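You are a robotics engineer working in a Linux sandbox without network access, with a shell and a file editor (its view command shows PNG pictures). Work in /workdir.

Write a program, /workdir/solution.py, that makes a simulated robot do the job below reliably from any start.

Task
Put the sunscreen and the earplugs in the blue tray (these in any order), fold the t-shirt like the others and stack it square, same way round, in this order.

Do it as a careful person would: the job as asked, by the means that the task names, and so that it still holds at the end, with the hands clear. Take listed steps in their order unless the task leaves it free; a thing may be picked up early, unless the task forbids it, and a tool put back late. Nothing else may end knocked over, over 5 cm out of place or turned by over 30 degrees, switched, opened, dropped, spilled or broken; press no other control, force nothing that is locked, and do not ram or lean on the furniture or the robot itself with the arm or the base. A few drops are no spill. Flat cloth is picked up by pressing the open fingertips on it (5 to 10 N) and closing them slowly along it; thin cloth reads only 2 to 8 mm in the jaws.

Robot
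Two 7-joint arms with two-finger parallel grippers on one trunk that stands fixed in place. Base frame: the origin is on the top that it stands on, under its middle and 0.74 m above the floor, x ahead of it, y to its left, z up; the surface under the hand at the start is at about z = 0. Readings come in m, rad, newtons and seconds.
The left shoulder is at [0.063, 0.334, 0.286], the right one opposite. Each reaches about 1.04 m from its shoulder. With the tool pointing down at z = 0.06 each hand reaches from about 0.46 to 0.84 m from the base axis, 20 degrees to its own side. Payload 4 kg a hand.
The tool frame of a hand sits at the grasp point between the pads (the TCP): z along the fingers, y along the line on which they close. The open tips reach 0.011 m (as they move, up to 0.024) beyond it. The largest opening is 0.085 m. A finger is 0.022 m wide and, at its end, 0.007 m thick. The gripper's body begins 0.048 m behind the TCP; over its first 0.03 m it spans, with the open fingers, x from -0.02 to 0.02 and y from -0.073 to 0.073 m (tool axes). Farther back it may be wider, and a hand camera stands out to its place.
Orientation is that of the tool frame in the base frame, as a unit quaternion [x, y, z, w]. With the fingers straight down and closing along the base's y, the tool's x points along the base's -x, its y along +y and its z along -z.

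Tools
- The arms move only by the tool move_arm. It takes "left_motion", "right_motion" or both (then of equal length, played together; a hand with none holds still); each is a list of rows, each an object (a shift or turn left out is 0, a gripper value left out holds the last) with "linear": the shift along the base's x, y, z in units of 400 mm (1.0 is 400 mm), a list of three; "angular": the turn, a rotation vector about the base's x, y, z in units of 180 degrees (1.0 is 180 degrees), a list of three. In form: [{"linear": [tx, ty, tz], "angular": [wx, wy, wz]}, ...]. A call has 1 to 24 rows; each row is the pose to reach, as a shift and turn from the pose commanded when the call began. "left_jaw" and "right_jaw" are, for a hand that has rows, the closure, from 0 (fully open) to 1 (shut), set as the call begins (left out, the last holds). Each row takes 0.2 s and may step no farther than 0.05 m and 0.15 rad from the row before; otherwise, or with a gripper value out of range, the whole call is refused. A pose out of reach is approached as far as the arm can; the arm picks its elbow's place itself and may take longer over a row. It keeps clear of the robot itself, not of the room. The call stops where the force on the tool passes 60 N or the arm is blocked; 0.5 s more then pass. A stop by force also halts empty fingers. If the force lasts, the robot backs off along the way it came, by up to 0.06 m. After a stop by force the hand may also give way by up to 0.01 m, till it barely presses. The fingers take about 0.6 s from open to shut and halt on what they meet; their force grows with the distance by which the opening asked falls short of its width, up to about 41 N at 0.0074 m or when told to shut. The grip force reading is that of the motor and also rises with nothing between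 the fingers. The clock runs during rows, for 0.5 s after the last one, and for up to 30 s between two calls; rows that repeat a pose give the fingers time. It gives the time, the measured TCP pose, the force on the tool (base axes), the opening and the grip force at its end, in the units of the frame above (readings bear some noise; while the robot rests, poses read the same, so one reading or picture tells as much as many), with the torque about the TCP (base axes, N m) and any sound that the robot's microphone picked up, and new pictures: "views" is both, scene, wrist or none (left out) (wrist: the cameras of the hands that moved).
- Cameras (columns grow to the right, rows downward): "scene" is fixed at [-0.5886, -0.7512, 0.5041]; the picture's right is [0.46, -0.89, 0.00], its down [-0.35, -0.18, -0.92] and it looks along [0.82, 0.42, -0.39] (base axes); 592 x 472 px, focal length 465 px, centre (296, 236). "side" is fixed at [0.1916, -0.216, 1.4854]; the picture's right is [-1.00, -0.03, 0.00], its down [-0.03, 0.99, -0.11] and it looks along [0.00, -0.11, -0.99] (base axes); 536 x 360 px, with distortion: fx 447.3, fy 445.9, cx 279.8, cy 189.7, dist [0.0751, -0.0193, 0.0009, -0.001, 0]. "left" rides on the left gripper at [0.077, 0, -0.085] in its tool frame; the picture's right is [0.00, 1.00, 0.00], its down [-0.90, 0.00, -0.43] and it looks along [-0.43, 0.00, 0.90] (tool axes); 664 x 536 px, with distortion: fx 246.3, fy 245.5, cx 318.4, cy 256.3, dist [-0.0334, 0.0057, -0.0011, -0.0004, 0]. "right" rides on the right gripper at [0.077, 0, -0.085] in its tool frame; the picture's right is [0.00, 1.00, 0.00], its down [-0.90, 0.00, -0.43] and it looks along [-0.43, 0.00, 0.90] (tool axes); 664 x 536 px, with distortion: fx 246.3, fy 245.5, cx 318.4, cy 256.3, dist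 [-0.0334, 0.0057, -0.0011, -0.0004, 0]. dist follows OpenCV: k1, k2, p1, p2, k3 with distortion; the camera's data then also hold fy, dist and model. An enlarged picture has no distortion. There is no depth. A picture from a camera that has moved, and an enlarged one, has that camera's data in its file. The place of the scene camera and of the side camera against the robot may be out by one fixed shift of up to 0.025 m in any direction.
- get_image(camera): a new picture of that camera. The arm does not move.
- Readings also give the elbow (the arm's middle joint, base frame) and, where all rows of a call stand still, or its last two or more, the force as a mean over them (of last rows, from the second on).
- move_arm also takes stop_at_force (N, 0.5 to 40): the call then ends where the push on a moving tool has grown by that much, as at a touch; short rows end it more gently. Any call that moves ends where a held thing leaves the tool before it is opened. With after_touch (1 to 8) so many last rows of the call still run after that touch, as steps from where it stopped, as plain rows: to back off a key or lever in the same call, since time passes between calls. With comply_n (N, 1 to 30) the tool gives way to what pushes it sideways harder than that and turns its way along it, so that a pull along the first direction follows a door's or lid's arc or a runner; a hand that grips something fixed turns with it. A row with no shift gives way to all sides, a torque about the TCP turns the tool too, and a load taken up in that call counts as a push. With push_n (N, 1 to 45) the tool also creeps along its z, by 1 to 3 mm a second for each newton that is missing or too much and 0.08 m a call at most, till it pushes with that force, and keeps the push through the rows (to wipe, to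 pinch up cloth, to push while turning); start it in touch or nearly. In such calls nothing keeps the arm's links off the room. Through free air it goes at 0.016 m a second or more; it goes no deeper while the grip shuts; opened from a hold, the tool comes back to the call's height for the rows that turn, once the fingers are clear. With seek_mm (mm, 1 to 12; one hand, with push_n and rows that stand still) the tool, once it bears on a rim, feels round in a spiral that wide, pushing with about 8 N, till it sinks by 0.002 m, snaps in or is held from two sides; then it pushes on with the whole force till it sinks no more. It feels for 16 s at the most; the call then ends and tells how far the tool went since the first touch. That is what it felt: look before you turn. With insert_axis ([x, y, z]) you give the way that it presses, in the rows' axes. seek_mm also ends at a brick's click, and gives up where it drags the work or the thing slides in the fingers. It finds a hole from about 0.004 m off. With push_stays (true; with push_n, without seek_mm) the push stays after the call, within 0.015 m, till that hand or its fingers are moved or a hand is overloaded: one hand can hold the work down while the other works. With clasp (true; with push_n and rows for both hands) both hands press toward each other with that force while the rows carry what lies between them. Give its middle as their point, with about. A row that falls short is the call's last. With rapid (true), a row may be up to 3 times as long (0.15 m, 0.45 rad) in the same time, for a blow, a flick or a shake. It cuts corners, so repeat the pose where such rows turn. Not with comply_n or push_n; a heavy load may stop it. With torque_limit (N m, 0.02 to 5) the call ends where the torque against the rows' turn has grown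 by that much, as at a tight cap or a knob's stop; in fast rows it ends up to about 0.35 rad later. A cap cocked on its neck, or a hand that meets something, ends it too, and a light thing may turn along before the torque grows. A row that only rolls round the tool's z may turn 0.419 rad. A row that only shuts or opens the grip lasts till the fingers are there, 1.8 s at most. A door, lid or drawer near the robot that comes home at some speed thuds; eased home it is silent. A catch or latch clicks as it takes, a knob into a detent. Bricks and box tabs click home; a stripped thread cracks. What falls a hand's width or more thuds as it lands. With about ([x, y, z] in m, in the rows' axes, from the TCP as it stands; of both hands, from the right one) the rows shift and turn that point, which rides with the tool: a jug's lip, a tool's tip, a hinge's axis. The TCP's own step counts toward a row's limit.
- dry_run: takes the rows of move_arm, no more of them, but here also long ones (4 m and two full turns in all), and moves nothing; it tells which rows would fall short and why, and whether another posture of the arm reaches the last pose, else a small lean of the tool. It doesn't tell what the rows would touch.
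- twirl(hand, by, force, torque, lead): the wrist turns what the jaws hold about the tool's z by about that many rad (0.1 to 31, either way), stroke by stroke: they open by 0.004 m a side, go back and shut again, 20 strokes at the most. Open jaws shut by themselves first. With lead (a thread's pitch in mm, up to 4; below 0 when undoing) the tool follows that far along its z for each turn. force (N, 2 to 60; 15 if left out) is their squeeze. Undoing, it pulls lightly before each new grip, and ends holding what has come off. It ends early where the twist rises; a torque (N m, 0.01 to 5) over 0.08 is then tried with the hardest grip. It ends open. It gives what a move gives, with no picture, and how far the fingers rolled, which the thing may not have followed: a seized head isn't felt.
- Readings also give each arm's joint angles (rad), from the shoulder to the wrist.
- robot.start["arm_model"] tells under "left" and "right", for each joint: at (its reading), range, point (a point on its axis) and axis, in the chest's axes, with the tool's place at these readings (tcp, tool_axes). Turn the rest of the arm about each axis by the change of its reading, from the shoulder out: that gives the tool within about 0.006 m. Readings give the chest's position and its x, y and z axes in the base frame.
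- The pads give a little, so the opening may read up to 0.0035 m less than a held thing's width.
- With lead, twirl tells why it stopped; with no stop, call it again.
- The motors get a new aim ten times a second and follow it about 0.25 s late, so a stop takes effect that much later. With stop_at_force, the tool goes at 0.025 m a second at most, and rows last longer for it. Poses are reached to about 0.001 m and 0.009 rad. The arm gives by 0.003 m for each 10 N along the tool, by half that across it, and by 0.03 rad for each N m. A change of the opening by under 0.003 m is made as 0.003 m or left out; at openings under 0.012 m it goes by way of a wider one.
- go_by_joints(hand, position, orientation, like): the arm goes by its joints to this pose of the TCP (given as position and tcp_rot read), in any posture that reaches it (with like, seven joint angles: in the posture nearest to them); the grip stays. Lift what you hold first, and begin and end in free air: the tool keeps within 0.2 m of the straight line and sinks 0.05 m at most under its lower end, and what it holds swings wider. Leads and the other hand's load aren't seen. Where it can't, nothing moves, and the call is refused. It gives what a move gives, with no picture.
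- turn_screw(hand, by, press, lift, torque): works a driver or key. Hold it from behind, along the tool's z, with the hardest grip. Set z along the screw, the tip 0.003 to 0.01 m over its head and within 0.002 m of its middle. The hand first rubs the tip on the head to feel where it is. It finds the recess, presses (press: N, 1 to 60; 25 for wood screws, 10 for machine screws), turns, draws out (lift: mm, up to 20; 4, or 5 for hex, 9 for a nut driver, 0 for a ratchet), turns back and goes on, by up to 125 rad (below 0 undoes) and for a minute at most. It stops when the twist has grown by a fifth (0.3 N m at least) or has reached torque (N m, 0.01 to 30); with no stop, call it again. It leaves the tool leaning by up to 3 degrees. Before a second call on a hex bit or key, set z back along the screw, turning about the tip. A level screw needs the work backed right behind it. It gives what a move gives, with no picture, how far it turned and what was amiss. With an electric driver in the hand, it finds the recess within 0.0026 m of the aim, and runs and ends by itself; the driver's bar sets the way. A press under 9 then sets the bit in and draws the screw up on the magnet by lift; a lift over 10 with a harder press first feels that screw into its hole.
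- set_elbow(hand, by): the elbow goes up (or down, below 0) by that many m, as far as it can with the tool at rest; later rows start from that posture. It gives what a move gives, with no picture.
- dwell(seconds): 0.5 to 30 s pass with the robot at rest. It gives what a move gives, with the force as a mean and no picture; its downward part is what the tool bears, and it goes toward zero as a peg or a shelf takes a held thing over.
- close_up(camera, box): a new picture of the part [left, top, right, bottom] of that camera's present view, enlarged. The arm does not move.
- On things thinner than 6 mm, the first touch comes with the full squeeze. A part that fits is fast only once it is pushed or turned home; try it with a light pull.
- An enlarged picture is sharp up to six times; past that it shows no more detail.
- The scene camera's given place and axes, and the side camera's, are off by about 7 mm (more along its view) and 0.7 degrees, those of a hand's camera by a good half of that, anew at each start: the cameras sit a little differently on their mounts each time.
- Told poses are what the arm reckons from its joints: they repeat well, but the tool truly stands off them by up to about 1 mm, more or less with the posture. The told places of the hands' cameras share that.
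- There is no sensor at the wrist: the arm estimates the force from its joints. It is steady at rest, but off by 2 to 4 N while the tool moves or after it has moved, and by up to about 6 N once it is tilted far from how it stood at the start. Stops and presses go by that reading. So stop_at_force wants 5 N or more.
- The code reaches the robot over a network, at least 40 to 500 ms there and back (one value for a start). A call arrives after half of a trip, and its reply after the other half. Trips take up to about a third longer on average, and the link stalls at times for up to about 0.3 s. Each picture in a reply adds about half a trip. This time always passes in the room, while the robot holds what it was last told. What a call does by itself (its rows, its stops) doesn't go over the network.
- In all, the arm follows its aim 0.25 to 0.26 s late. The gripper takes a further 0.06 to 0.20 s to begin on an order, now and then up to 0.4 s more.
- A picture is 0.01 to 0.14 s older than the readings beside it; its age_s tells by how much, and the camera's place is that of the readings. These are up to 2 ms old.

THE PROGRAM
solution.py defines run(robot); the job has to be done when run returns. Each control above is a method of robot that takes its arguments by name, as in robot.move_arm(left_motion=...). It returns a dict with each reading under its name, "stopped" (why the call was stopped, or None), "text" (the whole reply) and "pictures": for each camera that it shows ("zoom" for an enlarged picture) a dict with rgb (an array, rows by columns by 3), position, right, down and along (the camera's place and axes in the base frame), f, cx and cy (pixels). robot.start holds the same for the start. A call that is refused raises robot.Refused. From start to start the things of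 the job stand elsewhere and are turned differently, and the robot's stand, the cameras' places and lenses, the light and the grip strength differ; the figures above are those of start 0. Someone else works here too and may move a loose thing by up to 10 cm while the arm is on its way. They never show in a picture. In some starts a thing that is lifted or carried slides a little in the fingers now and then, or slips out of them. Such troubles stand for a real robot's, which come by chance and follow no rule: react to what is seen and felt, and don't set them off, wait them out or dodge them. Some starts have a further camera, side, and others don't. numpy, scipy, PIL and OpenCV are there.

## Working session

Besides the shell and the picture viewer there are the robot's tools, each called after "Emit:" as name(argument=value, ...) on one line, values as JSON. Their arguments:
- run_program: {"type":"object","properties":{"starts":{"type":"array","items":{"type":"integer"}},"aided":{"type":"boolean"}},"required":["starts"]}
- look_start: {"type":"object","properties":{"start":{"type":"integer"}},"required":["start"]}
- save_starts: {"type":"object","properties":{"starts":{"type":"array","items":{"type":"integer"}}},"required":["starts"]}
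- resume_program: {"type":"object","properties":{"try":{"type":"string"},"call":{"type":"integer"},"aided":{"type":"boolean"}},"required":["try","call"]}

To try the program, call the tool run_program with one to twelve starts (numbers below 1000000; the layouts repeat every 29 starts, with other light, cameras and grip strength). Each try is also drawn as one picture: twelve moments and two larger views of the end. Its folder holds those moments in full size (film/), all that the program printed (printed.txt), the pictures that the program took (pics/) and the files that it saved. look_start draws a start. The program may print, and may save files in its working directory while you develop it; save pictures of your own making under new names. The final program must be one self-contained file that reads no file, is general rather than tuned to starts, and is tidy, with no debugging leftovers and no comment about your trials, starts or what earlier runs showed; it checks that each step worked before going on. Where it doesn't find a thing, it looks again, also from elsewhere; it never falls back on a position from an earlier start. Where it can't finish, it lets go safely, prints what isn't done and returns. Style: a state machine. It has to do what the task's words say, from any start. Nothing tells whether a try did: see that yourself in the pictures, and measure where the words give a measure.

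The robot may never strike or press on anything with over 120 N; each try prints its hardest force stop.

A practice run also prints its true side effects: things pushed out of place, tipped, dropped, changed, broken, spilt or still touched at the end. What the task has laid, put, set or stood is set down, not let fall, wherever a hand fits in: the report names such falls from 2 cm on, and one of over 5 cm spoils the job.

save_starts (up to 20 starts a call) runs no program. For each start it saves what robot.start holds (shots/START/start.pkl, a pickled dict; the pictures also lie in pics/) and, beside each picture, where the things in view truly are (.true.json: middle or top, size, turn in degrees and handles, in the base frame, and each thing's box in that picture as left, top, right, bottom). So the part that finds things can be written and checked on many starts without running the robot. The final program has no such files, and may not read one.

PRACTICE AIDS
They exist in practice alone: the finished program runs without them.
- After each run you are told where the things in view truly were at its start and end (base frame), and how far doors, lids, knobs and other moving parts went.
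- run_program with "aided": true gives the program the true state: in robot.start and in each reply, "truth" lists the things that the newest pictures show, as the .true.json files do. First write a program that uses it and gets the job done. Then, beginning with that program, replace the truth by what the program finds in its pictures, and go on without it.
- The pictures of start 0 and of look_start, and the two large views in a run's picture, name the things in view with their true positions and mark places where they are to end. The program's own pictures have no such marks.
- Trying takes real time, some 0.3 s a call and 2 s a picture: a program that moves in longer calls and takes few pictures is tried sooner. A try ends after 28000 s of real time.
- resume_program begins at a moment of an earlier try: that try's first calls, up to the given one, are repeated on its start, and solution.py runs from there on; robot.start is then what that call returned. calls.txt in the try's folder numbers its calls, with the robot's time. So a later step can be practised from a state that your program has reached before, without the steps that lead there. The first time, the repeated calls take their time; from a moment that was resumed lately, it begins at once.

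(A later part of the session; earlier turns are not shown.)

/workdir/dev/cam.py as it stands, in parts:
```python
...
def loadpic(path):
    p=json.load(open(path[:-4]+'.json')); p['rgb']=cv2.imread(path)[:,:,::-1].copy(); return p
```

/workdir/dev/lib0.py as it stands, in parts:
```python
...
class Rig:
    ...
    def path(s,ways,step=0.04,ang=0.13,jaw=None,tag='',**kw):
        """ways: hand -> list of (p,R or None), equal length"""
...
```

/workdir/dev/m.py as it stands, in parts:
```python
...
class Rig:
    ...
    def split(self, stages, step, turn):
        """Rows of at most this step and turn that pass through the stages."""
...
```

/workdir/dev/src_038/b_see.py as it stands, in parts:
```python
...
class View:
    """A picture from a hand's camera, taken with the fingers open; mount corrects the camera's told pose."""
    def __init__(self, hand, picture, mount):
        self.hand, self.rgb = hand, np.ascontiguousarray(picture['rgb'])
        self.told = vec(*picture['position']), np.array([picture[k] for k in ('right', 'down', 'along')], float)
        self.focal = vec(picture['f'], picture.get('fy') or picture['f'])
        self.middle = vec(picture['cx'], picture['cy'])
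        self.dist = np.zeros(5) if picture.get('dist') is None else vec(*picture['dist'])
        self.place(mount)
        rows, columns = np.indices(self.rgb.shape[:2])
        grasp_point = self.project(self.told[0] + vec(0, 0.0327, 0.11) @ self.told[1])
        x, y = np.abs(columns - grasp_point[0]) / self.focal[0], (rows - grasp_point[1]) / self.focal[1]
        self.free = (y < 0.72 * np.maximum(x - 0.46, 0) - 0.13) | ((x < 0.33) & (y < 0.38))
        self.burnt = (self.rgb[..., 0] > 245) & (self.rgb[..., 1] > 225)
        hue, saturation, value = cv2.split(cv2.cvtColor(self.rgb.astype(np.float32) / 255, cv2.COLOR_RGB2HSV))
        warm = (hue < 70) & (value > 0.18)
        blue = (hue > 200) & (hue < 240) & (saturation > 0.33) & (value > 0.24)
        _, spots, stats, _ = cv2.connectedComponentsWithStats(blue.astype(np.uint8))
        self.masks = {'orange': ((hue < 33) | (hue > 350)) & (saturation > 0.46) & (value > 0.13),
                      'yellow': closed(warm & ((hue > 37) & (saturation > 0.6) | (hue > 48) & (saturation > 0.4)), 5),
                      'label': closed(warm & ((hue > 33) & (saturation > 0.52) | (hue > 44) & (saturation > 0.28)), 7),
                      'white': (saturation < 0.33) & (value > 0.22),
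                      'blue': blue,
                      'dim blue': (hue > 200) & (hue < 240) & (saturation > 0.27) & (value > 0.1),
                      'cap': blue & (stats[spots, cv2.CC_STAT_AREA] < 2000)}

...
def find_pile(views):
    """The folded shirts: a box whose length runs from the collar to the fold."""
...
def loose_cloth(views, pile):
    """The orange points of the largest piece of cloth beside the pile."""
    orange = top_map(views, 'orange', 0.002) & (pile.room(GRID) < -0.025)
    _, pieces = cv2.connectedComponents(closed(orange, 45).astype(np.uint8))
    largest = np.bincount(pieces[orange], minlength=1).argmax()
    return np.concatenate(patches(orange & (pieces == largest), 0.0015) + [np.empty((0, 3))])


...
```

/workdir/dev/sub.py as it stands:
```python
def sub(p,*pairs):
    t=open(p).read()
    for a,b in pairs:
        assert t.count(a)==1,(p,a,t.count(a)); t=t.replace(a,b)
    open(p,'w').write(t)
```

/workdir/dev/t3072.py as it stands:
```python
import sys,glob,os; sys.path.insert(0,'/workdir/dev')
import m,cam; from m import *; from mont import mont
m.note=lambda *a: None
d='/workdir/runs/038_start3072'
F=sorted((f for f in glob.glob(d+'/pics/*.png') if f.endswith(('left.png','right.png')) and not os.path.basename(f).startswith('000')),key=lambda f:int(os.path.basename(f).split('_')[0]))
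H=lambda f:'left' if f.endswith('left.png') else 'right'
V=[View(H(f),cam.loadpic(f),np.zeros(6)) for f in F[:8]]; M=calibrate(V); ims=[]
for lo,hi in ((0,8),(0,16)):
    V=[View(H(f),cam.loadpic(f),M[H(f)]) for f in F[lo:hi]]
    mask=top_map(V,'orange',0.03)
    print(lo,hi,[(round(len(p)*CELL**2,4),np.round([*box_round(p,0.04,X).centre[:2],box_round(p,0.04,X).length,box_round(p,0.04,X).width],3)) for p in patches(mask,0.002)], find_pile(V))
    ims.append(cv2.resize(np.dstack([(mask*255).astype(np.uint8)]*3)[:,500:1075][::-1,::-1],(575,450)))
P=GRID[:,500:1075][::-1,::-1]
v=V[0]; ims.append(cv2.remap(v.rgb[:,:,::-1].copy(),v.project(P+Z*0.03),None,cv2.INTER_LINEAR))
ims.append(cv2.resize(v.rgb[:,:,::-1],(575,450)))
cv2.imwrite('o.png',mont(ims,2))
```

View /workdir/dev/o.png

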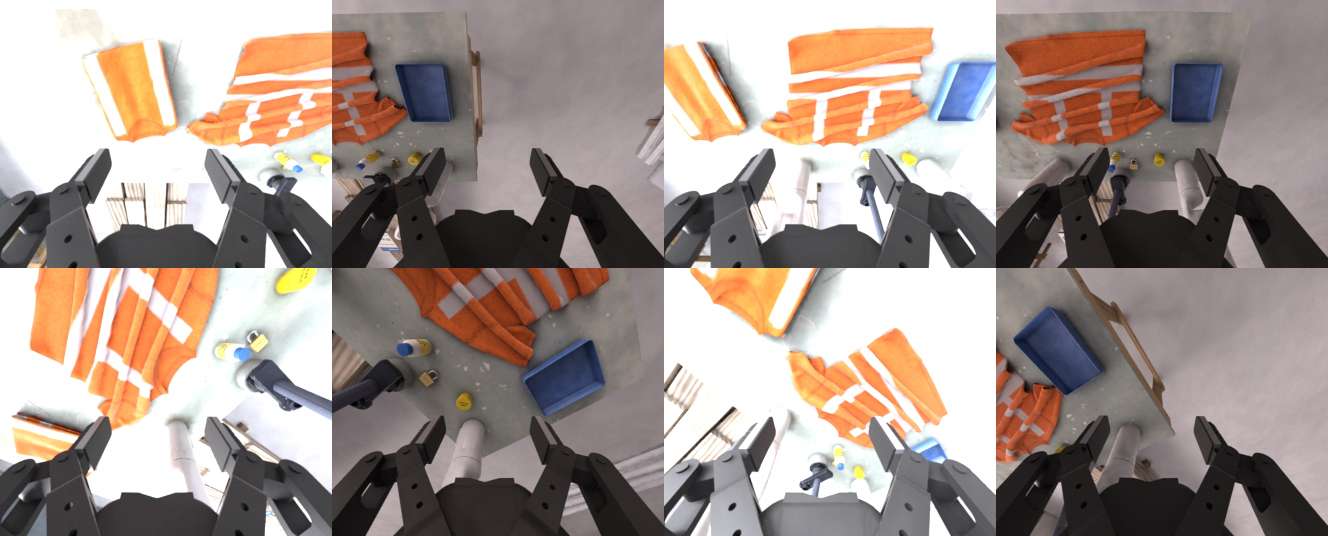

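```bash
cd /workdir/dev; cp m.py m_old.py; python - <<'EOF'
from sub import sub
sub('src/b_see.py',
("""        self.masks = {'orange': ((hue < 33) | (hue > 350)) & (saturation > 0.46) & (value > 0.13),
""","""        # In an overexposed picture the red is cut off, so orange looks paler and more yellow.
        glaring = (value > 0.93) & (hue < 46) & (saturation > 0.3) & (self.burnt[self.free].mean() > 0.1)
        self.masks = {'orange': ((hue < 33) | (hue > 350)) & (saturation > 0.46) & (value > 0.13) | glaring,
"""))
EOF
python build.py dev m.py a_base b_see c_plan d_job; sed -n 378,392p src/b_see.py; python t3072.py; cp o.png o3072.png
cat > tburnt.py <<'EOF'
import sys,glob,os; sys.path.insert(0,'/workdir/dev')
import m,m_old as o,cam; from m import *
m.note=o.note=lambda *a: None
H=lambda f:'left' if f.endswith('left.png') else 'right'
for d in sorted(glob.glob('/workdir/runs/03[24678]_*')):
    F=sorted((f for f in glob.glob(d+'/pics/*.png') if f.endswith(('left.png','right.png')) and not os.path.basename(f).startswith('000')),key=lambda f:int(os.path.basename(f).split('_')[0]))[:8]
    fr=[]
    for f in F[:4]:
        a=cv2.imread(f)[:250]; fr.append(((a[...,2]>245)&(a[...,1]>225)).mean())
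    if max(fr)<0.06: continue
    out=[]
    for mod in (o,m):
        V=[mod.View(H(f),cam.loadpic(f),np.zeros(6)) for f in F]; p=mod.find_pile(V)
        out.append(p and (np.round([*p.centre[:2],p.length,p.width,p.top],3).tolist(),round(p.yaw,1),len(mod.loose_cloth(V,p))))
    print(d[-13:],np.round(fr,2),out,flush=True)
EOF
timeout 200 python tburnt.py
```

```text
def loose_cloth(views, pile):
    """The orange points of the largest piece of cloth beside the pile."""
    orange = top_map(views, 'orange', 0.002) & (pile.room(GRID) < -0.025)
    _, pieces = cv2.connectedComponents(closed(orange, 45).astype(np.uint8))
    largest = np.bincount(pieces[orange], minlength=1).argmax()
    return np.concatenate(patches(orange & (pieces == largest), 0.0015) + [np.empty((0, 3))])


@dataclass
class Shirt:
    """A spread shirt: its right hem corner, the middle of its collar's tips, its own axes and all its points."""
    corner: np.ndarray
    collar: np.ndarray
0 8 [(0.1075, array([0.316, 0.132, 0.254, 0.718])), (0.0624, array([0.418, 0.708, 0.359, 0.283])), (0.051, array([0.579, 0.09 , 0.123, 0.491])), (0.0165, array([0.48 , 0.113, 0.052, 0.494]))] Box(centre=array([0.41882437, 0.70581961, 0.        ]), yaw=12.09475326538086, length=0.3572216589450836, width=0.2834674377441406, top=np.float64(0.032))
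0 16 [(0.1078, array([0.316, 0.132, 0.257, 0.718])), (0.06, array([0.416, 0.701, 0.362, 0.277])), (0.0518, array([0.581, 0.09 , 0.127, 0.491])), (0.0171, array([0.481, 0.113, 0.051, 0.495]))] Box(centre=array([0.41770589, 0.71117646, 0.        ]), yaw=14.036237716674805, length=0.35901242089271546, width=0.28673684191703797, top=np.float64(0.034))
032_start2037 [0.02 0.   0.13 0.  ] [([0.384, 0.36, 0.363, 0.293, 0.038], 7.2, 43787), ([0.384, 0.36, 0.363, 0.293, 0.038], 7.2, 43787)]
032_start2038 [0.15 0.01 0.05 0.05] [([0.405, 0.388, 0.365, 0.299, 0.038], -1.9, 46315), ([0.405, 0.388, 0.365, 0.299, 0.038], -1.9, 46315)]
032_start2040 [0.   0.1  0.   0.09] [([0.479, 0.71, 0.357, 0.279, 0.044], 4.2, 45811), ([0.479, 0.71, 0.357, 0.279, 0.044], 4.2, 45811)]
034_start3028 [0.07 0.   0.02 0.  ] [([0.477, 0.706, 0.355, 0.286, 0.036], 2.3, 45081), ([0.476, 0.709, 0.357, 0.287, 0.036], 3.9, 45081)]
034_start3030 [0.13 0.   0.   0.  ] [([0.434, 0.729, 0.358, 0.279, 0.032], 0.4, 45201), ([0.434, 0.729, 0.358, 0.28, 0.032], 0.0, 45201)]
036_start3042 [0.06 0.   0.03 0.  ] [([0.368, 0.382, 0.369, 0.296, 0.03], -14.9, 45224), ([0.368, 0.382, 0.369, 0.296, 0.03], -14.9, 45224)]
036_start3045 [0.   0.   0.   0.08] [([0.375, 0.312, 0.36, 0.295, 0.036], 1.5, 46135), ([0.375, 0.312, 0.36, 0.295, 0.036], 1.5, 46135)]
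036_start3049 [0.12 0.   0.   0.  ] [([0.405, 0.705, 0.357, 0.284, 0.028], 2.7, 44756), ([0.405, 0.705, 0.357, 0.284, 0.028], 2.7, 44756)]
037_start3060 [0.1  0.   0.18 0.  ] [([0.403, 0.713, 0.36, 0.281, 0.03], -1.8, 45836), ([0.403, 0.713, 0.36, 0.281, 0.03], -1.8, 46168)]
038_start3070 [0.   0.   0.   0.07] [([0.345, 0.244, 0.368, 0.297, 0.022], 4.8, 44766), ([0.345, 0.244, 0.368, 0.297, 0.022], 4.8, 44766)]
038_start3072 [0.67 0.   0.5  0.  ] [None, ([0.423, 0.71, 0.358, 0.28, 0.04], 12.1, 46075)]
```

View /workdir/dev/o3072.png

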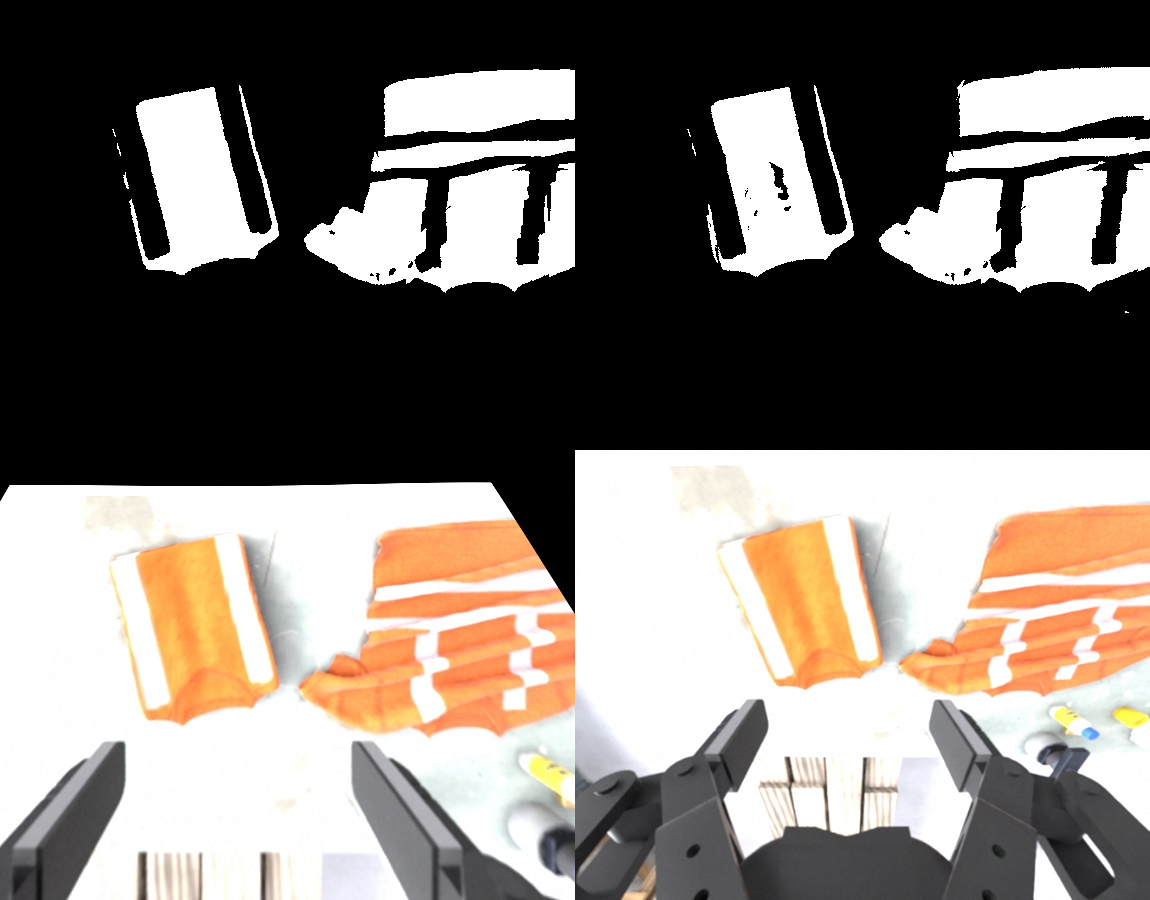

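```bash
cd /workdir/dev; python - <<'EOF'
from sub import sub
sub('src/b_see.py',
("""        glaring = (value > 0.93) & (hue < 46) & (saturation > 0.3) & (self.burnt[self.free].mean() > 0.1)
        self.masks = {'orange': ((hue < 33) | (hue > 350)) & (saturation > 0.46) & (value > 0.13) | glaring,
""","""        glare = self.burnt[self.free].mean()
        faded = (glare > 0.1) & (value > 0.93) & (hue < 40 + 18 * glare) & (saturation > 0.3)
        self.masks = {'orange': ((hue < 33) | (hue > 350)) & (saturation > 0.46) & (value > 0.13) | faded,
"""))
EOF
python build.py dev m.py a_base b_see c_plan d_job; python t3072.py | cut -c1-600; python build.py final final.py a_base b_see c_plan d_job; python lint.py final.py | tail -3; cp final.py ../solution.py; cp final.py final_039.py; rm -rf src_039; cp -r src src_039; diff final_038.py final.py
```

```text
0 8 [(0.108, array([0.316, 0.132, 0.254, 0.718])), (0.0628, array([0.418, 0.708, 0.359, 0.283])), (0.051, array([0.579, 0.09 , 0.123, 0.491])), (0.0165, array([0.48 , 0.113, 0.052, 0.494]))] Box(centre=array([0.41865435, 0.70624119, 0.        ]), yaw=12.380759239196777, length=0.35786845874786377, width=0.28311177682876587, top=np.float64(0.032))
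0 16 [(0.1083, array([0.316, 0.132, 0.257, 0.718])), (0.0629, array([0.417, 0.712, 0.362, 0.287])), (0.0518, array([0.581, 0.09 , 0.127, 0.491])), (0.0171, array([0.481, 0.113, 0.051, 0.495]))] Box(centre=array([0.41770589, 0.71117646, 0.        ]), yaw=14.036237716674805, length=0.35901242089271546, width=0.28673684191703797, top=np.float64(0.034))
unused attrs set()
long []
1268 lines ["        print('Trouble: %s.' % why)", "            print('Trouble: %s.' % refusal)", "        print('Not done: %s.' % '; '.join(undone) if undone else 'Done.')"]
337c337,340
<         self.masks = {'orange': ((hue < 33) | (hue > 350)) & (saturation > 0.46) & (value > 0.13),
---
>         # In an overexposed picture the red is cut off, so orange looks paler and more yellow.
>         glare = self.burnt[self.free].mean()
>         faded = (glare > 0.1) & (value > 0.93) & (hue < 40 + 18 * glare) & (saturation > 0.3)
>         self.masks = {'orange': ((hue < 33) | (hue > 350)) & (saturation > 0.46) & (value > 0.13) | faded,
```

Emit:
run_program(starts=[3072])

```text
start 3072: the program ran to its end; ended at 460 s after 207 calls; force stops 0; side effects: none; picture: runs/039_start3072/film.png
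truly, at the start (base frame, m): sunscreen middle [0.138, 0.008, 0.056], turned -165.0 degrees; blue tray top [0.44, -0.33, 0.004], turned 90.0 degrees; earplugs middle [0.127, -0.202, 0.023], turned 132.0 degrees; orange t-shirt middle [0.406, 0.122, 0.011], its own corners (two of the hem, then the upper outer ends) [[0.65, -0.147, 0.002], [0.599, 0.327, 0.001], [0.269, 0.481, 0.009], [0.342, -0.205, 0.001]], the middle of its top edge [0.207, 0.144, 0.002], 65% lying open; blue tray middle [0.44, -0.33, 0.02], turned 90.0 degrees
truly, at the end (base frame, m): sunscreen middle [0.384, -0.346, 0.06], turned 120.0 degrees; blue tray top [0.44, -0.33, 0.004], turned 90.0 degrees; earplugs middle [0.489, -0.33, 0.027], turned 84.0 degrees; orange t-shirt middle [0.445, 0.712, 0.054], its own corners (two of the hem, then the upper outer ends) [[0.343, 0.574, 0.041], [0.292, 0.751, 0.043], [0.354, 0.702, 0.044], [0.348, 0.662, 0.063]], the middle of its top edge [0.263, 0.674, 0.041], 29% lying open; blue tray middle [0.44, -0.33, 0.02], turned 90.0 degrees
Done.
```

```bash
cd /workdir/dev; python fv.py 039 4 0.0012 last 2>&1 | tail -3; ls -ld --time-style=full-iso ../runs/038_start*/printed.txt ../runs/039*/printed.txt | cut -c30-
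```

```text
3072 pile [0.356 0.285] stack [0.362 0.3  ] over [4, 12] collar end 3 top 0.034 pattern off [8. 4.] 3.0 home 4mm -2deg
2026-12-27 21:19:08.887798551 +0000 ../runs/038_start3052/printed.txt
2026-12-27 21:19:33.019797468 +0000 ../runs/038_start3063/printed.txt
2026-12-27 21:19:31.519797535 +0000 ../runs/038_start3064/printed.txt
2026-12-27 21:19:46.299796871 +0000 ../runs/038_start3065/printed.txt
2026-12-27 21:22:33.667789355 +0000 ../runs/038_start3066/printed.txt
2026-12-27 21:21:01.227793506 +0000 ../runs/038_start3067/printed.txt
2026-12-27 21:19:03.327798801 +0000 ../runs/038_start3068/printed.txt
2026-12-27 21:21:24.139792477 +0000 ../runs/038_start3069/printed.txt
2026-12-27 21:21:15.047792886 +0000 ../runs/038_start3070/printed.txt
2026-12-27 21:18:33.567800138 +0000 ../runs/038_start3071/printed.txt
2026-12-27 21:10:34.555821650 +0000 ../runs/038_start3072/printed.txt
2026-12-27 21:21:11.655793038 +0000 ../runs/038_start3073/printed.txt
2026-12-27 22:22:10.171628738 +0000 ../runs/039_start3072/printed.txt
```

View /workdir/runs/039_start3072/film.png

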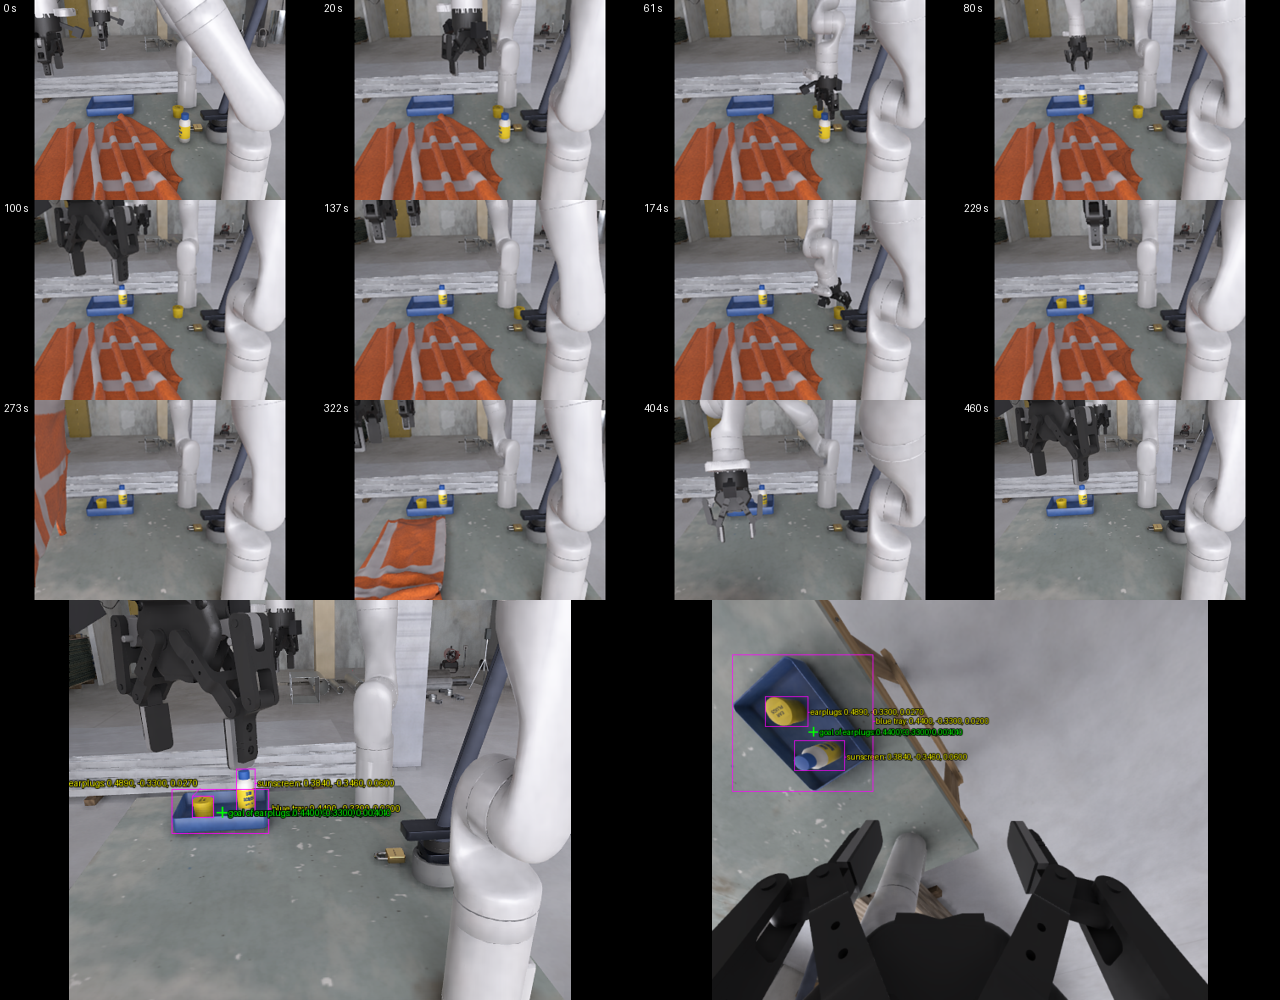

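Emit:
run_program(starts=[3074,3075,3076,3077,3078,3079,3080,3084,3089,3097])

```text
start 3074: the program ran to its end; ended at 385 s after 176 calls; force stops 0; side effects: none; picture: runs/040_start3074/film.png
truly, at the start (base frame, m): sunscreen middle [0.085, -0.174, 0.056], turned 50.0 degrees; blue tray top [0.44, -0.73, 0.004], turned 90.0 degrees; earplugs middle [0.081, -0.612, 0.023], turned 139.0 degrees; orange t-shirt middle [0.414, -0.278, 0.011], its own corners (two of the hem, then the upper outer ends) [[0.64, -0.563, 0.002], [0.62, -0.086, 0.001], [0.301, 0.089, 0.009], [0.329, -0.6, 0.001]], the middle of its top edge [0.217, -0.243, 0.002], 65% lying open; padlock middle [0.08, -0.47, 0.008], turned -93.0 degrees
truly, at the end (base frame, m): sunscreen middle [0.384, -0.749, 0.06], turned -100.0 degrees; blue tray top [0.44, -0.73, 0.004], turned 90.0 degrees; earplugs middle [0.488, -0.731, 0.027], turned -161.0 degrees; orange t-shirt middle [0.39, 0.308, 0.052], its own corners (two of the hem, then the upper outer ends) [[0.285, 0.238, 0.045], [0.283, 0.336, 0.049], [0.295, 0.299, 0.045], [0.288, 0.276, 0.06]], the middle of its top edge [0.209, 0.31, 0.041], 29% lying open; folded orange t-shirt middle [0.365, 0.308, 0.029], turned 92.0 degrees; folded orange t-shirt middle [0.37, 0.314, 0.01], turned 90.0 degrees; blue tray middle [0.44, -0.73, 0.02], turned 90.0 degrees; padlock middle [0.08, -0.47, 0.008], turned -93.0 degrees
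Done.

start 3075: the program ran to its end; ended at 406 s after 185 calls; force stops 0; side effects: none; picture: runs/040_start3075/film.png
truly, at the start (base frame, m): sunscreen middle [0.103, 0.07, 0.056], turned 37.0 degrees; blue tray top [0.44, -0.33, 0.004], turned 90.0 degrees; earplugs middle [0.172, -0.163, 0.023], turned 22.0 degrees; orange t-shirt middle [0.417, 0.148, 0.011], its own corners (two of the hem, then the upper outer ends) [[0.656, -0.126, 0.002], [0.614, 0.35, 0.002], [0.287, 0.51, 0.009], [0.347, -0.178, 0.001]], the middle of its top edge [0.218, 0.174, 0.002], 66% lying open; blue tray middle [0.44, -0.33, 0.02], turned 90.0 degrees
truly, at the end (base frame, m): sunscreen middle [0.387, -0.345, 0.06], turned -38.0 degrees; blue tray top [0.44, -0.33, 0.004], turned 90.0 degrees; earplugs middle [0.49, -0.328, 0.027], turned -38.0 degrees; orange t-shirt middle [0.47, 0.694, 0.053], its own corners (two of the hem, then the upper outer ends) [[0.326, 0.631, 0.042], [0.355, 0.811, 0.043], [0.376, 0.703, 0.044], [0.368, 0.703, 0.067]], the middle of its top edge [0.289, 0.718, 0.041], 29% lying open; blue tray middle [0.44, -0.33, 0.02], turned 90.0 degrees
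Done.

start 3076: the program ran to its end; ended at 405 s after 185 calls; force stops 0; side effects: none; picture: runs/040_start3076/film.png
truly, at the start (base frame, m): sunscreen middle [0.059, -0.099, 0.056], turned 32.0 degrees; blue tray top [0.44, -0.43, 0.004], turned 90.0 degrees; earplugs middle [0.181, -0.278, 0.023], turned 151.0 degrees; orange t-shirt middle [0.433, 0.035, 0.011], its own corners (two of the hem, then the upper outer ends) [[0.665, -0.246, 0.002], [0.637, 0.231, 0.001], [0.315, 0.401, 0.009], [0.354, -0.288, 0.001]], the middle of its top edge [0.236, 0.067, 0.002], 65% lying open; blue tray middle [0.44, -0.43, 0.02], turned 90.0 degrees
truly, at the end (base frame, m): sunscreen middle [0.385, -0.446, 0.06], turned -73.0 degrees; blue tray top [0.44, -0.43, 0.004], turned 90.0 degrees; earplugs middle [0.491, -0.43, 0.027], turned 105.0 degrees; orange t-shirt middle [0.491, 0.635, 0.052], its own corners (two of the hem, then the upper outer ends) [[0.351, 0.519, 0.052], [0.345, 0.688, 0.043], [0.397, 0.638, 0.049], [0.413, 0.6, 0.061]], the middle of its top edge [0.309, 0.619, 0.041], 29% lying open; blue tray middle [0.44, -0.43, 0.02], turned 90.0 degrees; folded orange t-shirt middle [0.467, 0.626, 0.029], turned 97.0 degrees; folded orange t-shirt middle [0.469, 0.626, 0.01], turned 95.0 degrees
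Done.

start 3077: the program ran to its end; ended at 384 s after 187 calls; force stops 0; side effects: none; picture: runs/040_start3077/film.png
truly, at the start (base frame, m): sunscreen middle [0.163, 0.118, 0.056], turned -116.0 degrees; blue tray top [0.44, -0.33, 0.004], turned 90.0 degrees; earplugs middle [0.014, 0.165, 0.023], turned 28.0 degrees; orange t-shirt middle [0.417, 0.148, 0.011], its own corners (two of the hem, then the upper outer ends) [[0.656, -0.126, 0.002], [0.614, 0.35, 0.002], [0.287, 0.51, 0.009], [0.347, -0.178, 0.001]], the middle of its top edge [0.218, 0.174, 0.002], 66% lying open; blue tray middle [0.44, -0.33, 0.02], turned 90.0 degrees
truly, at the end (base frame, m): sunscreen middle [0.384, -0.344, 0.06], turned 170.0 degrees; blue tray top [0.44, -0.33, 0.004], turned 90.0 degrees; earplugs middle [0.489, -0.33, 0.027], turned -73.0 degrees; orange t-shirt middle [0.435, 0.74, 0.052], its own corners (two of the hem, then the upper outer ends) [[0.329, 0.659, 0.049], [0.296, 0.782, 0.041], [0.356, 0.721, 0.052], [0.337, 0.713, 0.05]], the middle of its top edge [0.255, 0.71, 0.041], 29% lying open; blue tray middle [0.44, -0.33, 0.02], turned 90.0 degrees
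Done.

start 3078: the program ran to its end; ended at 388 s after 186 calls; force stops 0; side effects: none; picture: runs/040_start3078/film.png
truly, at the start (base frame, m): sunscreen middle [0.103, 0.094, 0.056], turned -121.0 degrees; blue tray top [0.44, -0.33, 0.004], turned 90.0 degrees; earplugs middle [0.151, -0.189, 0.023], turned 70.0 degrees; orange t-shirt middle [0.433, 0.133, 0.011], its own corners (two of the hem, then the upper outer ends) [[0.658, -0.153, 0.002], [0.641, 0.324, 0.001], [0.322, 0.501, 0.009], [0.347, -0.188, 0.001]], the middle of its top edge [0.237, 0.169, 0.002], 65% lying open; blue tray middle [0.44, -0.33, 0.02], turned 90.0 degrees
truly, at the end (base frame, m): sunscreen middle [0.385, -0.343, 0.06], turned 149.0 degrees; blue tray top [0.44, -0.33, 0.004], turned 90.0 degrees; earplugs middle [0.49, -0.328, 0.027], turned 10.0 degrees; orange t-shirt middle [0.427, 0.711, 0.053], its own corners (two of the hem, then the upper outer ends) [[0.308, 0.629, 0.046], [0.29, 0.755, 0.044], [0.328, 0.693, 0.049], [0.328, 0.648, 0.068]], the middle of its top edge [0.243, 0.696, 0.041], 28% lying open; blue tray middle [0.44, -0.33, 0.02], turned 90.0 degrees
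Done.

start 3079: the program ran to its end; ended at 387 s after 185 calls; force stops 0; side effects: none; picture: runs/040_start3079/film.png
truly, at the start (base frame, m): sunscreen middle [0.047, 0.128, 0.056], turned 22.0 degrees; blue tray top [0.44, -0.33, 0.004], turned 90.0 degrees; earplugs middle [0.224, -0.259, 0.023], turned -135.0 degrees; orange t-shirt middle [0.42, 0.127, 0.011], its own corners (two of the hem, then the upper outer ends) [[0.667, -0.14, 0.002], [0.611, 0.334, 0.001], [0.28, 0.485, 0.009], [0.359, -0.201, 0.001]], the middle of its top edge [0.221, 0.147, 0.002], 65% lying open; blue tray middle [0.44, -0.33, 0.02], turned 90.0 degrees
truly, at the end (base frame, m): sunscreen middle [0.386, -0.344, 0.06], turned -68.0 degrees; blue tray top [0.44, -0.33, 0.004], turned 90.0 degrees; earplugs middle [0.491, -0.33, 0.027], turned -165.0 degrees; orange t-shirt middle [0.467, 0.713, 0.053], its own corners (two of the hem, then the upper outer ends) [[0.347, 0.623, 0.045], [0.336, 0.746, 0.048], [0.362, 0.688, 0.055], [0.379, 0.666, 0.056]], the middle of its top edge [0.29, 0.68, 0.041], 29% lying open; blue tray middle [0.44, -0.33, 0.02], turned 90.0 degrees
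Done.

start 3080: the program ran to its end; ended at 425 s after 186 calls; force stops 0; side effects: none; picture: runs/040_start3080/film.png
truly, at the start (base frame, m): sunscreen middle [0.088, 0.222, 0.056], turned -18.0 degrees; blue tray top [0.44, -0.43, 0.004], turned 90.0 degrees; earplugs middle [0.112, -0.066, 0.023], turned 114.0 degrees; orange t-shirt middle [0.441, 0.028, 0.011], its own corners (two of the hem, then the upper outer ends) [[0.672, -0.252, 0.002], [0.643, 0.225, 0.001], [0.321, 0.394, 0.009], [0.362, -0.295, 0.001]], the middle of its top edge [0.243, 0.06, 0.002], 65% lying open; blue tray middle [0.44, -0.43, 0.02], turned 90.0 degrees
truly, at the end (base frame, m): sunscreen middle [0.385, -0.445, 0.06], turned -109.0 degrees; blue tray top [0.44, -0.43, 0.004], turned 90.0 degrees; earplugs middle [0.491, -0.431, 0.027], turned 115.0 degrees; orange t-shirt middle [0.392, 0.619, 0.052], its own corners (two of the hem, then the upper outer ends) [[0.275, 0.545, 0.064], [0.242, 0.695, 0.044], [0.302, 0.602, 0.044], [0.296, 0.6, 0.059]], the middle of its top edge [0.214, 0.605, 0.041], 29% lying open; blue tray middle [0.44, -0.43, 0.02], turned 90.0 degrees; folded orange t-shirt middle [0.371, 0.613, 0.029], turned 94.0 degrees; folded orange t-shirt middle [0.375, 0.616, 0.01], turned 92.0 degrees
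Done.

start 3084: the program ran to its end; ended at 391 s after 186 calls; force stops 0; side effects: none; picture: runs/040_start3084/film.png
truly, at the start (base frame, m): sunscreen middle [0.027, 0.188, 0.056], turned 127.0 degrees; blue tray top [0.44, -0.33, 0.004], turned 90.0 degrees; earplugs middle [0.173, -0.218, 0.023], turned 42.0 degrees; orange t-shirt middle [0.396, 0.137, 0.011], its own corners (two of the hem, then the upper outer ends) [[0.625, -0.146, 0.002], [0.601, 0.331, 0.001], [0.281, 0.504, 0.009], [0.314, -0.185, 0.001]], the middle of its top edge [0.199, 0.171, 0.002], 65% lying open; blue tray middle [0.44, -0.33, 0.02], turned 90.0 degrees
truly, at the end (base frame, m): sunscreen middle [0.382, -0.345, 0.06], turned 37.0 degrees; blue tray top [0.44, -0.33, 0.004], turned 90.0 degrees; earplugs middle [0.492, -0.327, 0.027], turned -4.0 degrees; orange t-shirt middle [0.498, 0.719, 0.053], its own corners (two of the hem, then the upper outer ends) [[0.366, 0.625, 0.047], [0.389, 0.773, 0.053], [0.398, 0.732, 0.044], [0.406, 0.683, 0.055]], the middle of its top edge [0.31, 0.69, 0.041], 30% lying open; blue tray middle [0.44, -0.33, 0.02], turned 90.0 degrees
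Done.

start 3089: the program ran to its end; ended at 359 s after 188 calls; force stops 0; side effects: none; picture: runs/040_start3089/film.png
truly, at the start (base frame, m): sunscreen middle [0.043, 0.127, 0.056], turned 85.0 degrees; blue tray top [0.44, -0.33, 0.004], turned 90.0 degrees; earplugs middle [0.048, -0.188, 0.023], turned 159.0 degrees; orange t-shirt middle [0.4, 0.122, 0.011], its own corners (two of the hem, then the upper outer ends) [[0.631, -0.159, 0.002], [0.604, 0.318, 0.001], [0.282, 0.488, 0.009], [0.321, -0.201, 0.001]], the middle of its top edge [0.203, 0.154, 0.002], 65% lying open; blue tray middle [0.44, -0.33, 0.02], turned 90.0 degrees
truly, at the end (base frame, m): sunscreen middle [0.383, -0.344, 0.06], turned -5.0 degrees; blue tray top [0.44, -0.33, 0.004], turned 90.0 degrees; earplugs middle [0.486, -0.327, 0.027], turned 99.0 degrees; orange t-shirt middle [0.419, 0.711, 0.052], its own corners (two of the hem, then the upper outer ends) [[0.28, 0.637, 0.048], [0.296, 0.77, 0.044], [0.305, 0.712, 0.054], [0.312, 0.69, 0.065]], the middle of its top edge [0.243, 0.719, 0.041], 29% lying open; blue tray middle [0.44, -0.33, 0.02], turned 90.0 degrees
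Done.

start 3097: the program ran to its end; ended at 350 s after 185 calls; force stops 0; side effects: none; picture: runs/040_start3097/film.png
truly, at the start (base frame, m): sunscreen middle [0.008, 0.213, 0.056], turned 94.0 degrees; blue tray top [0.44, -0.33, 0.004], turned 90.0 degrees; earplugs middle [0.233, -0.234, 0.023], turned 128.0 degrees; orange t-shirt middle [0.434, 0.14, 0.011], its own corners (two of the hem, then the upper outer ends) [[0.662, -0.144, 0.002], [0.64, 0.333, 0.001], [0.32, 0.507, 0.009], [0.351, -0.182, 0.001]], the middle of its top edge [0.238, 0.174, 0.002], 65% lying open; blue tray middle [0.44, -0.33, 0.02], turned 90.0 degrees
truly, at the end (base frame, m): sunscreen middle [0.387, -0.342, 0.06], turned -11.0 degrees; blue tray top [0.44, -0.33, 0.004], turned 90.0 degrees; earplugs middle [0.491, -0.329, 0.027], turned 98.0 degrees; orange t-shirt middle [0.436, 0.73, 0.052], its own corners (two of the hem, then the upper outer ends) [[0.336, 0.61, 0.043], [0.333, 0.756, 0.043], [0.346, 0.719, 0.04], [0.326, 0.693, 0.052]], the middle of its top edge [0.248, 0.692, 0.041], 30% lying open; blue tray middle [0.44, -0.33, 0.02], turned 90.0 degrees
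Done.
```

```bash
cd /workdir/dev; python fv.py 040 4 0.0012 last 2>&1 | tail -12; cp o.png stacks040.png; cmp ../solution.py ../runs/040_start3097/solution.py && echo same; grep -nE "open\(|truth|#D|pickle|imwrite|start [0-9]" ../solution.py; grep -n "#" ../solution.py | grep -v -- "-----" | cut -c1-150
```

```text
3074 pile [0.356 0.286] stack [0.371 0.3  ] over [10, 7] collar end 5 top 0.036 pattern off [6. 4.] -0.5 home 0mm 0deg
3075 pile [0.356 0.288] stack [0.363 0.302] over [9, 7] collar end 2 top 0.036 pattern off [6. 2.] 0.0 home 7mm -1deg
3076 pile [0.355 0.284] stack [0.367 0.3  ] over [10, 7] collar end -1 top 0.036 pattern off [8. 8.] 0.5 home 6mm -2deg
3077 pile [0.355 0.285] stack [0.366 0.298] over [4, 10] collar end 0 top 0.036 pattern off [10.  5.] 3.0 home 2mm 0deg
3078 pile [0.355 0.286] stack [0.363 0.298] over [9, 8] collar end 6 top 0.034 pattern off [6. 6.] 2.5 home 2mm 0deg
3079 pile [0.354 0.284] stack [0.367 0.293] over [8, 6] collar end 3 top 0.036 pattern off [10.  7.] 3.0 home 3mm -2deg
3080 pile [0.355 0.285] stack [0.37 0.3 ] over [13, 5] collar end 2 top 0.036 pattern off [8. 6.] 0.5 home 7mm -0deg
3084 pile [0.354 0.286] stack [0.367 0.297] over [8, 5] collar end 11 top 0.034 pattern off [2. 4.] 2.5 home 6mm -2deg
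3089 pile [0.355 0.288] stack [0.361 0.3  ] over [8, 6] collar end 2 top 0.034 pattern off [6. 4.] 0.5 home 6mm -1deg
3097 pile [0.358 0.289] stack [0.368 0.306] over [13, 7] collar end 1 top 0.034 pattern off [10. 12.] 0.5 home 0mm -0deg
same
337:        # In an overexposed picture the red is cut off, so orange looks paler and more yellow.
801:# Places to look from, for the left hand and the right one: x, y, z, yaw.
813:# The shirt's right fold line: how far from the hem's corner, how far from the middle, how long between the hands.
815:# Laying the hanging shirt in a zigzag: how far the hands are short of where they let go, and their height.
818:# The cross fold: how far from the collar, how far apart the hands take it, and how much they stretch it.
820:# Laying the doubled shirt on the pile: how far the hands are short of the pile's end, and how high over it.
822:# How much nearer to the collar a hand pinches when it is the far one, so that the two halves hang in line.
824:# Pinches that are tilted inward by this many degrees keep the hanging sides from unrolling.
826:# The largest y of the pile at which both hands reach over it.
828:# Rounds of tucking: what overhang calls for it, and how far the fingers go in, since the cloth springs back.
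830:# The least opening of jaws that hold a pinch of the spread shirt, and of the shirt with a side folded under it.
832:# How far the folded shirt's size and place may differ from the pile's, and how far a part of it may stick out.
947:            # Jaws that have closed further hold the thing higher up, so it hangs lower.
1022:            # Make room for the other arm.
1127:        # Sliding the pile may rumple the hem, so the earlier measure is the better one unless the strip has moved.
```

View /workdir/dev/stacks040.png

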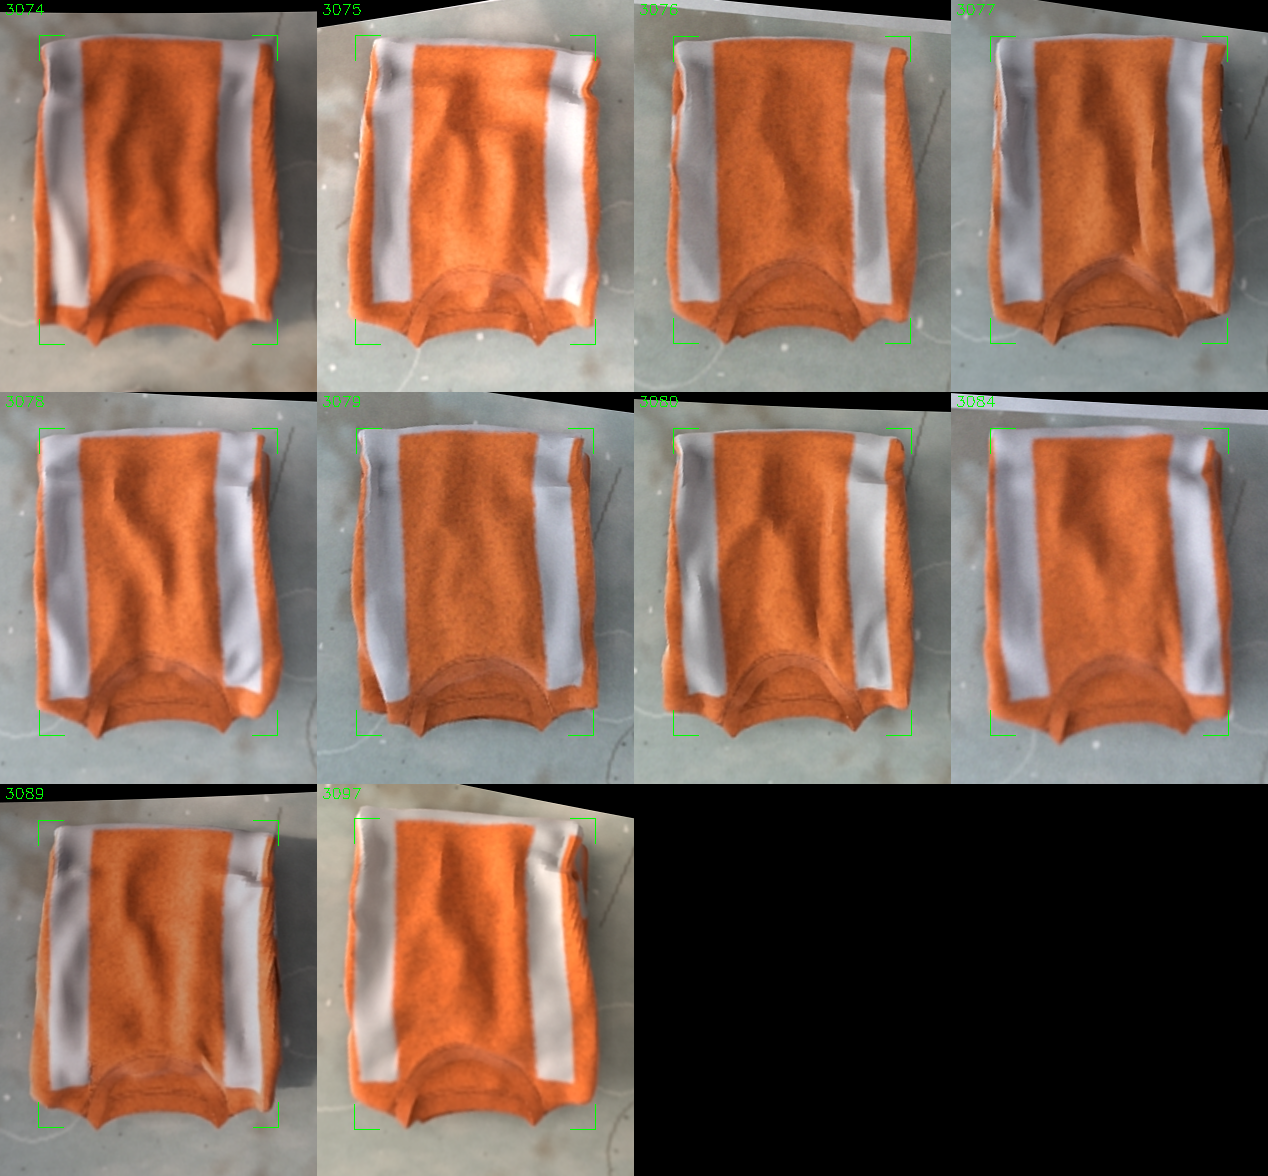

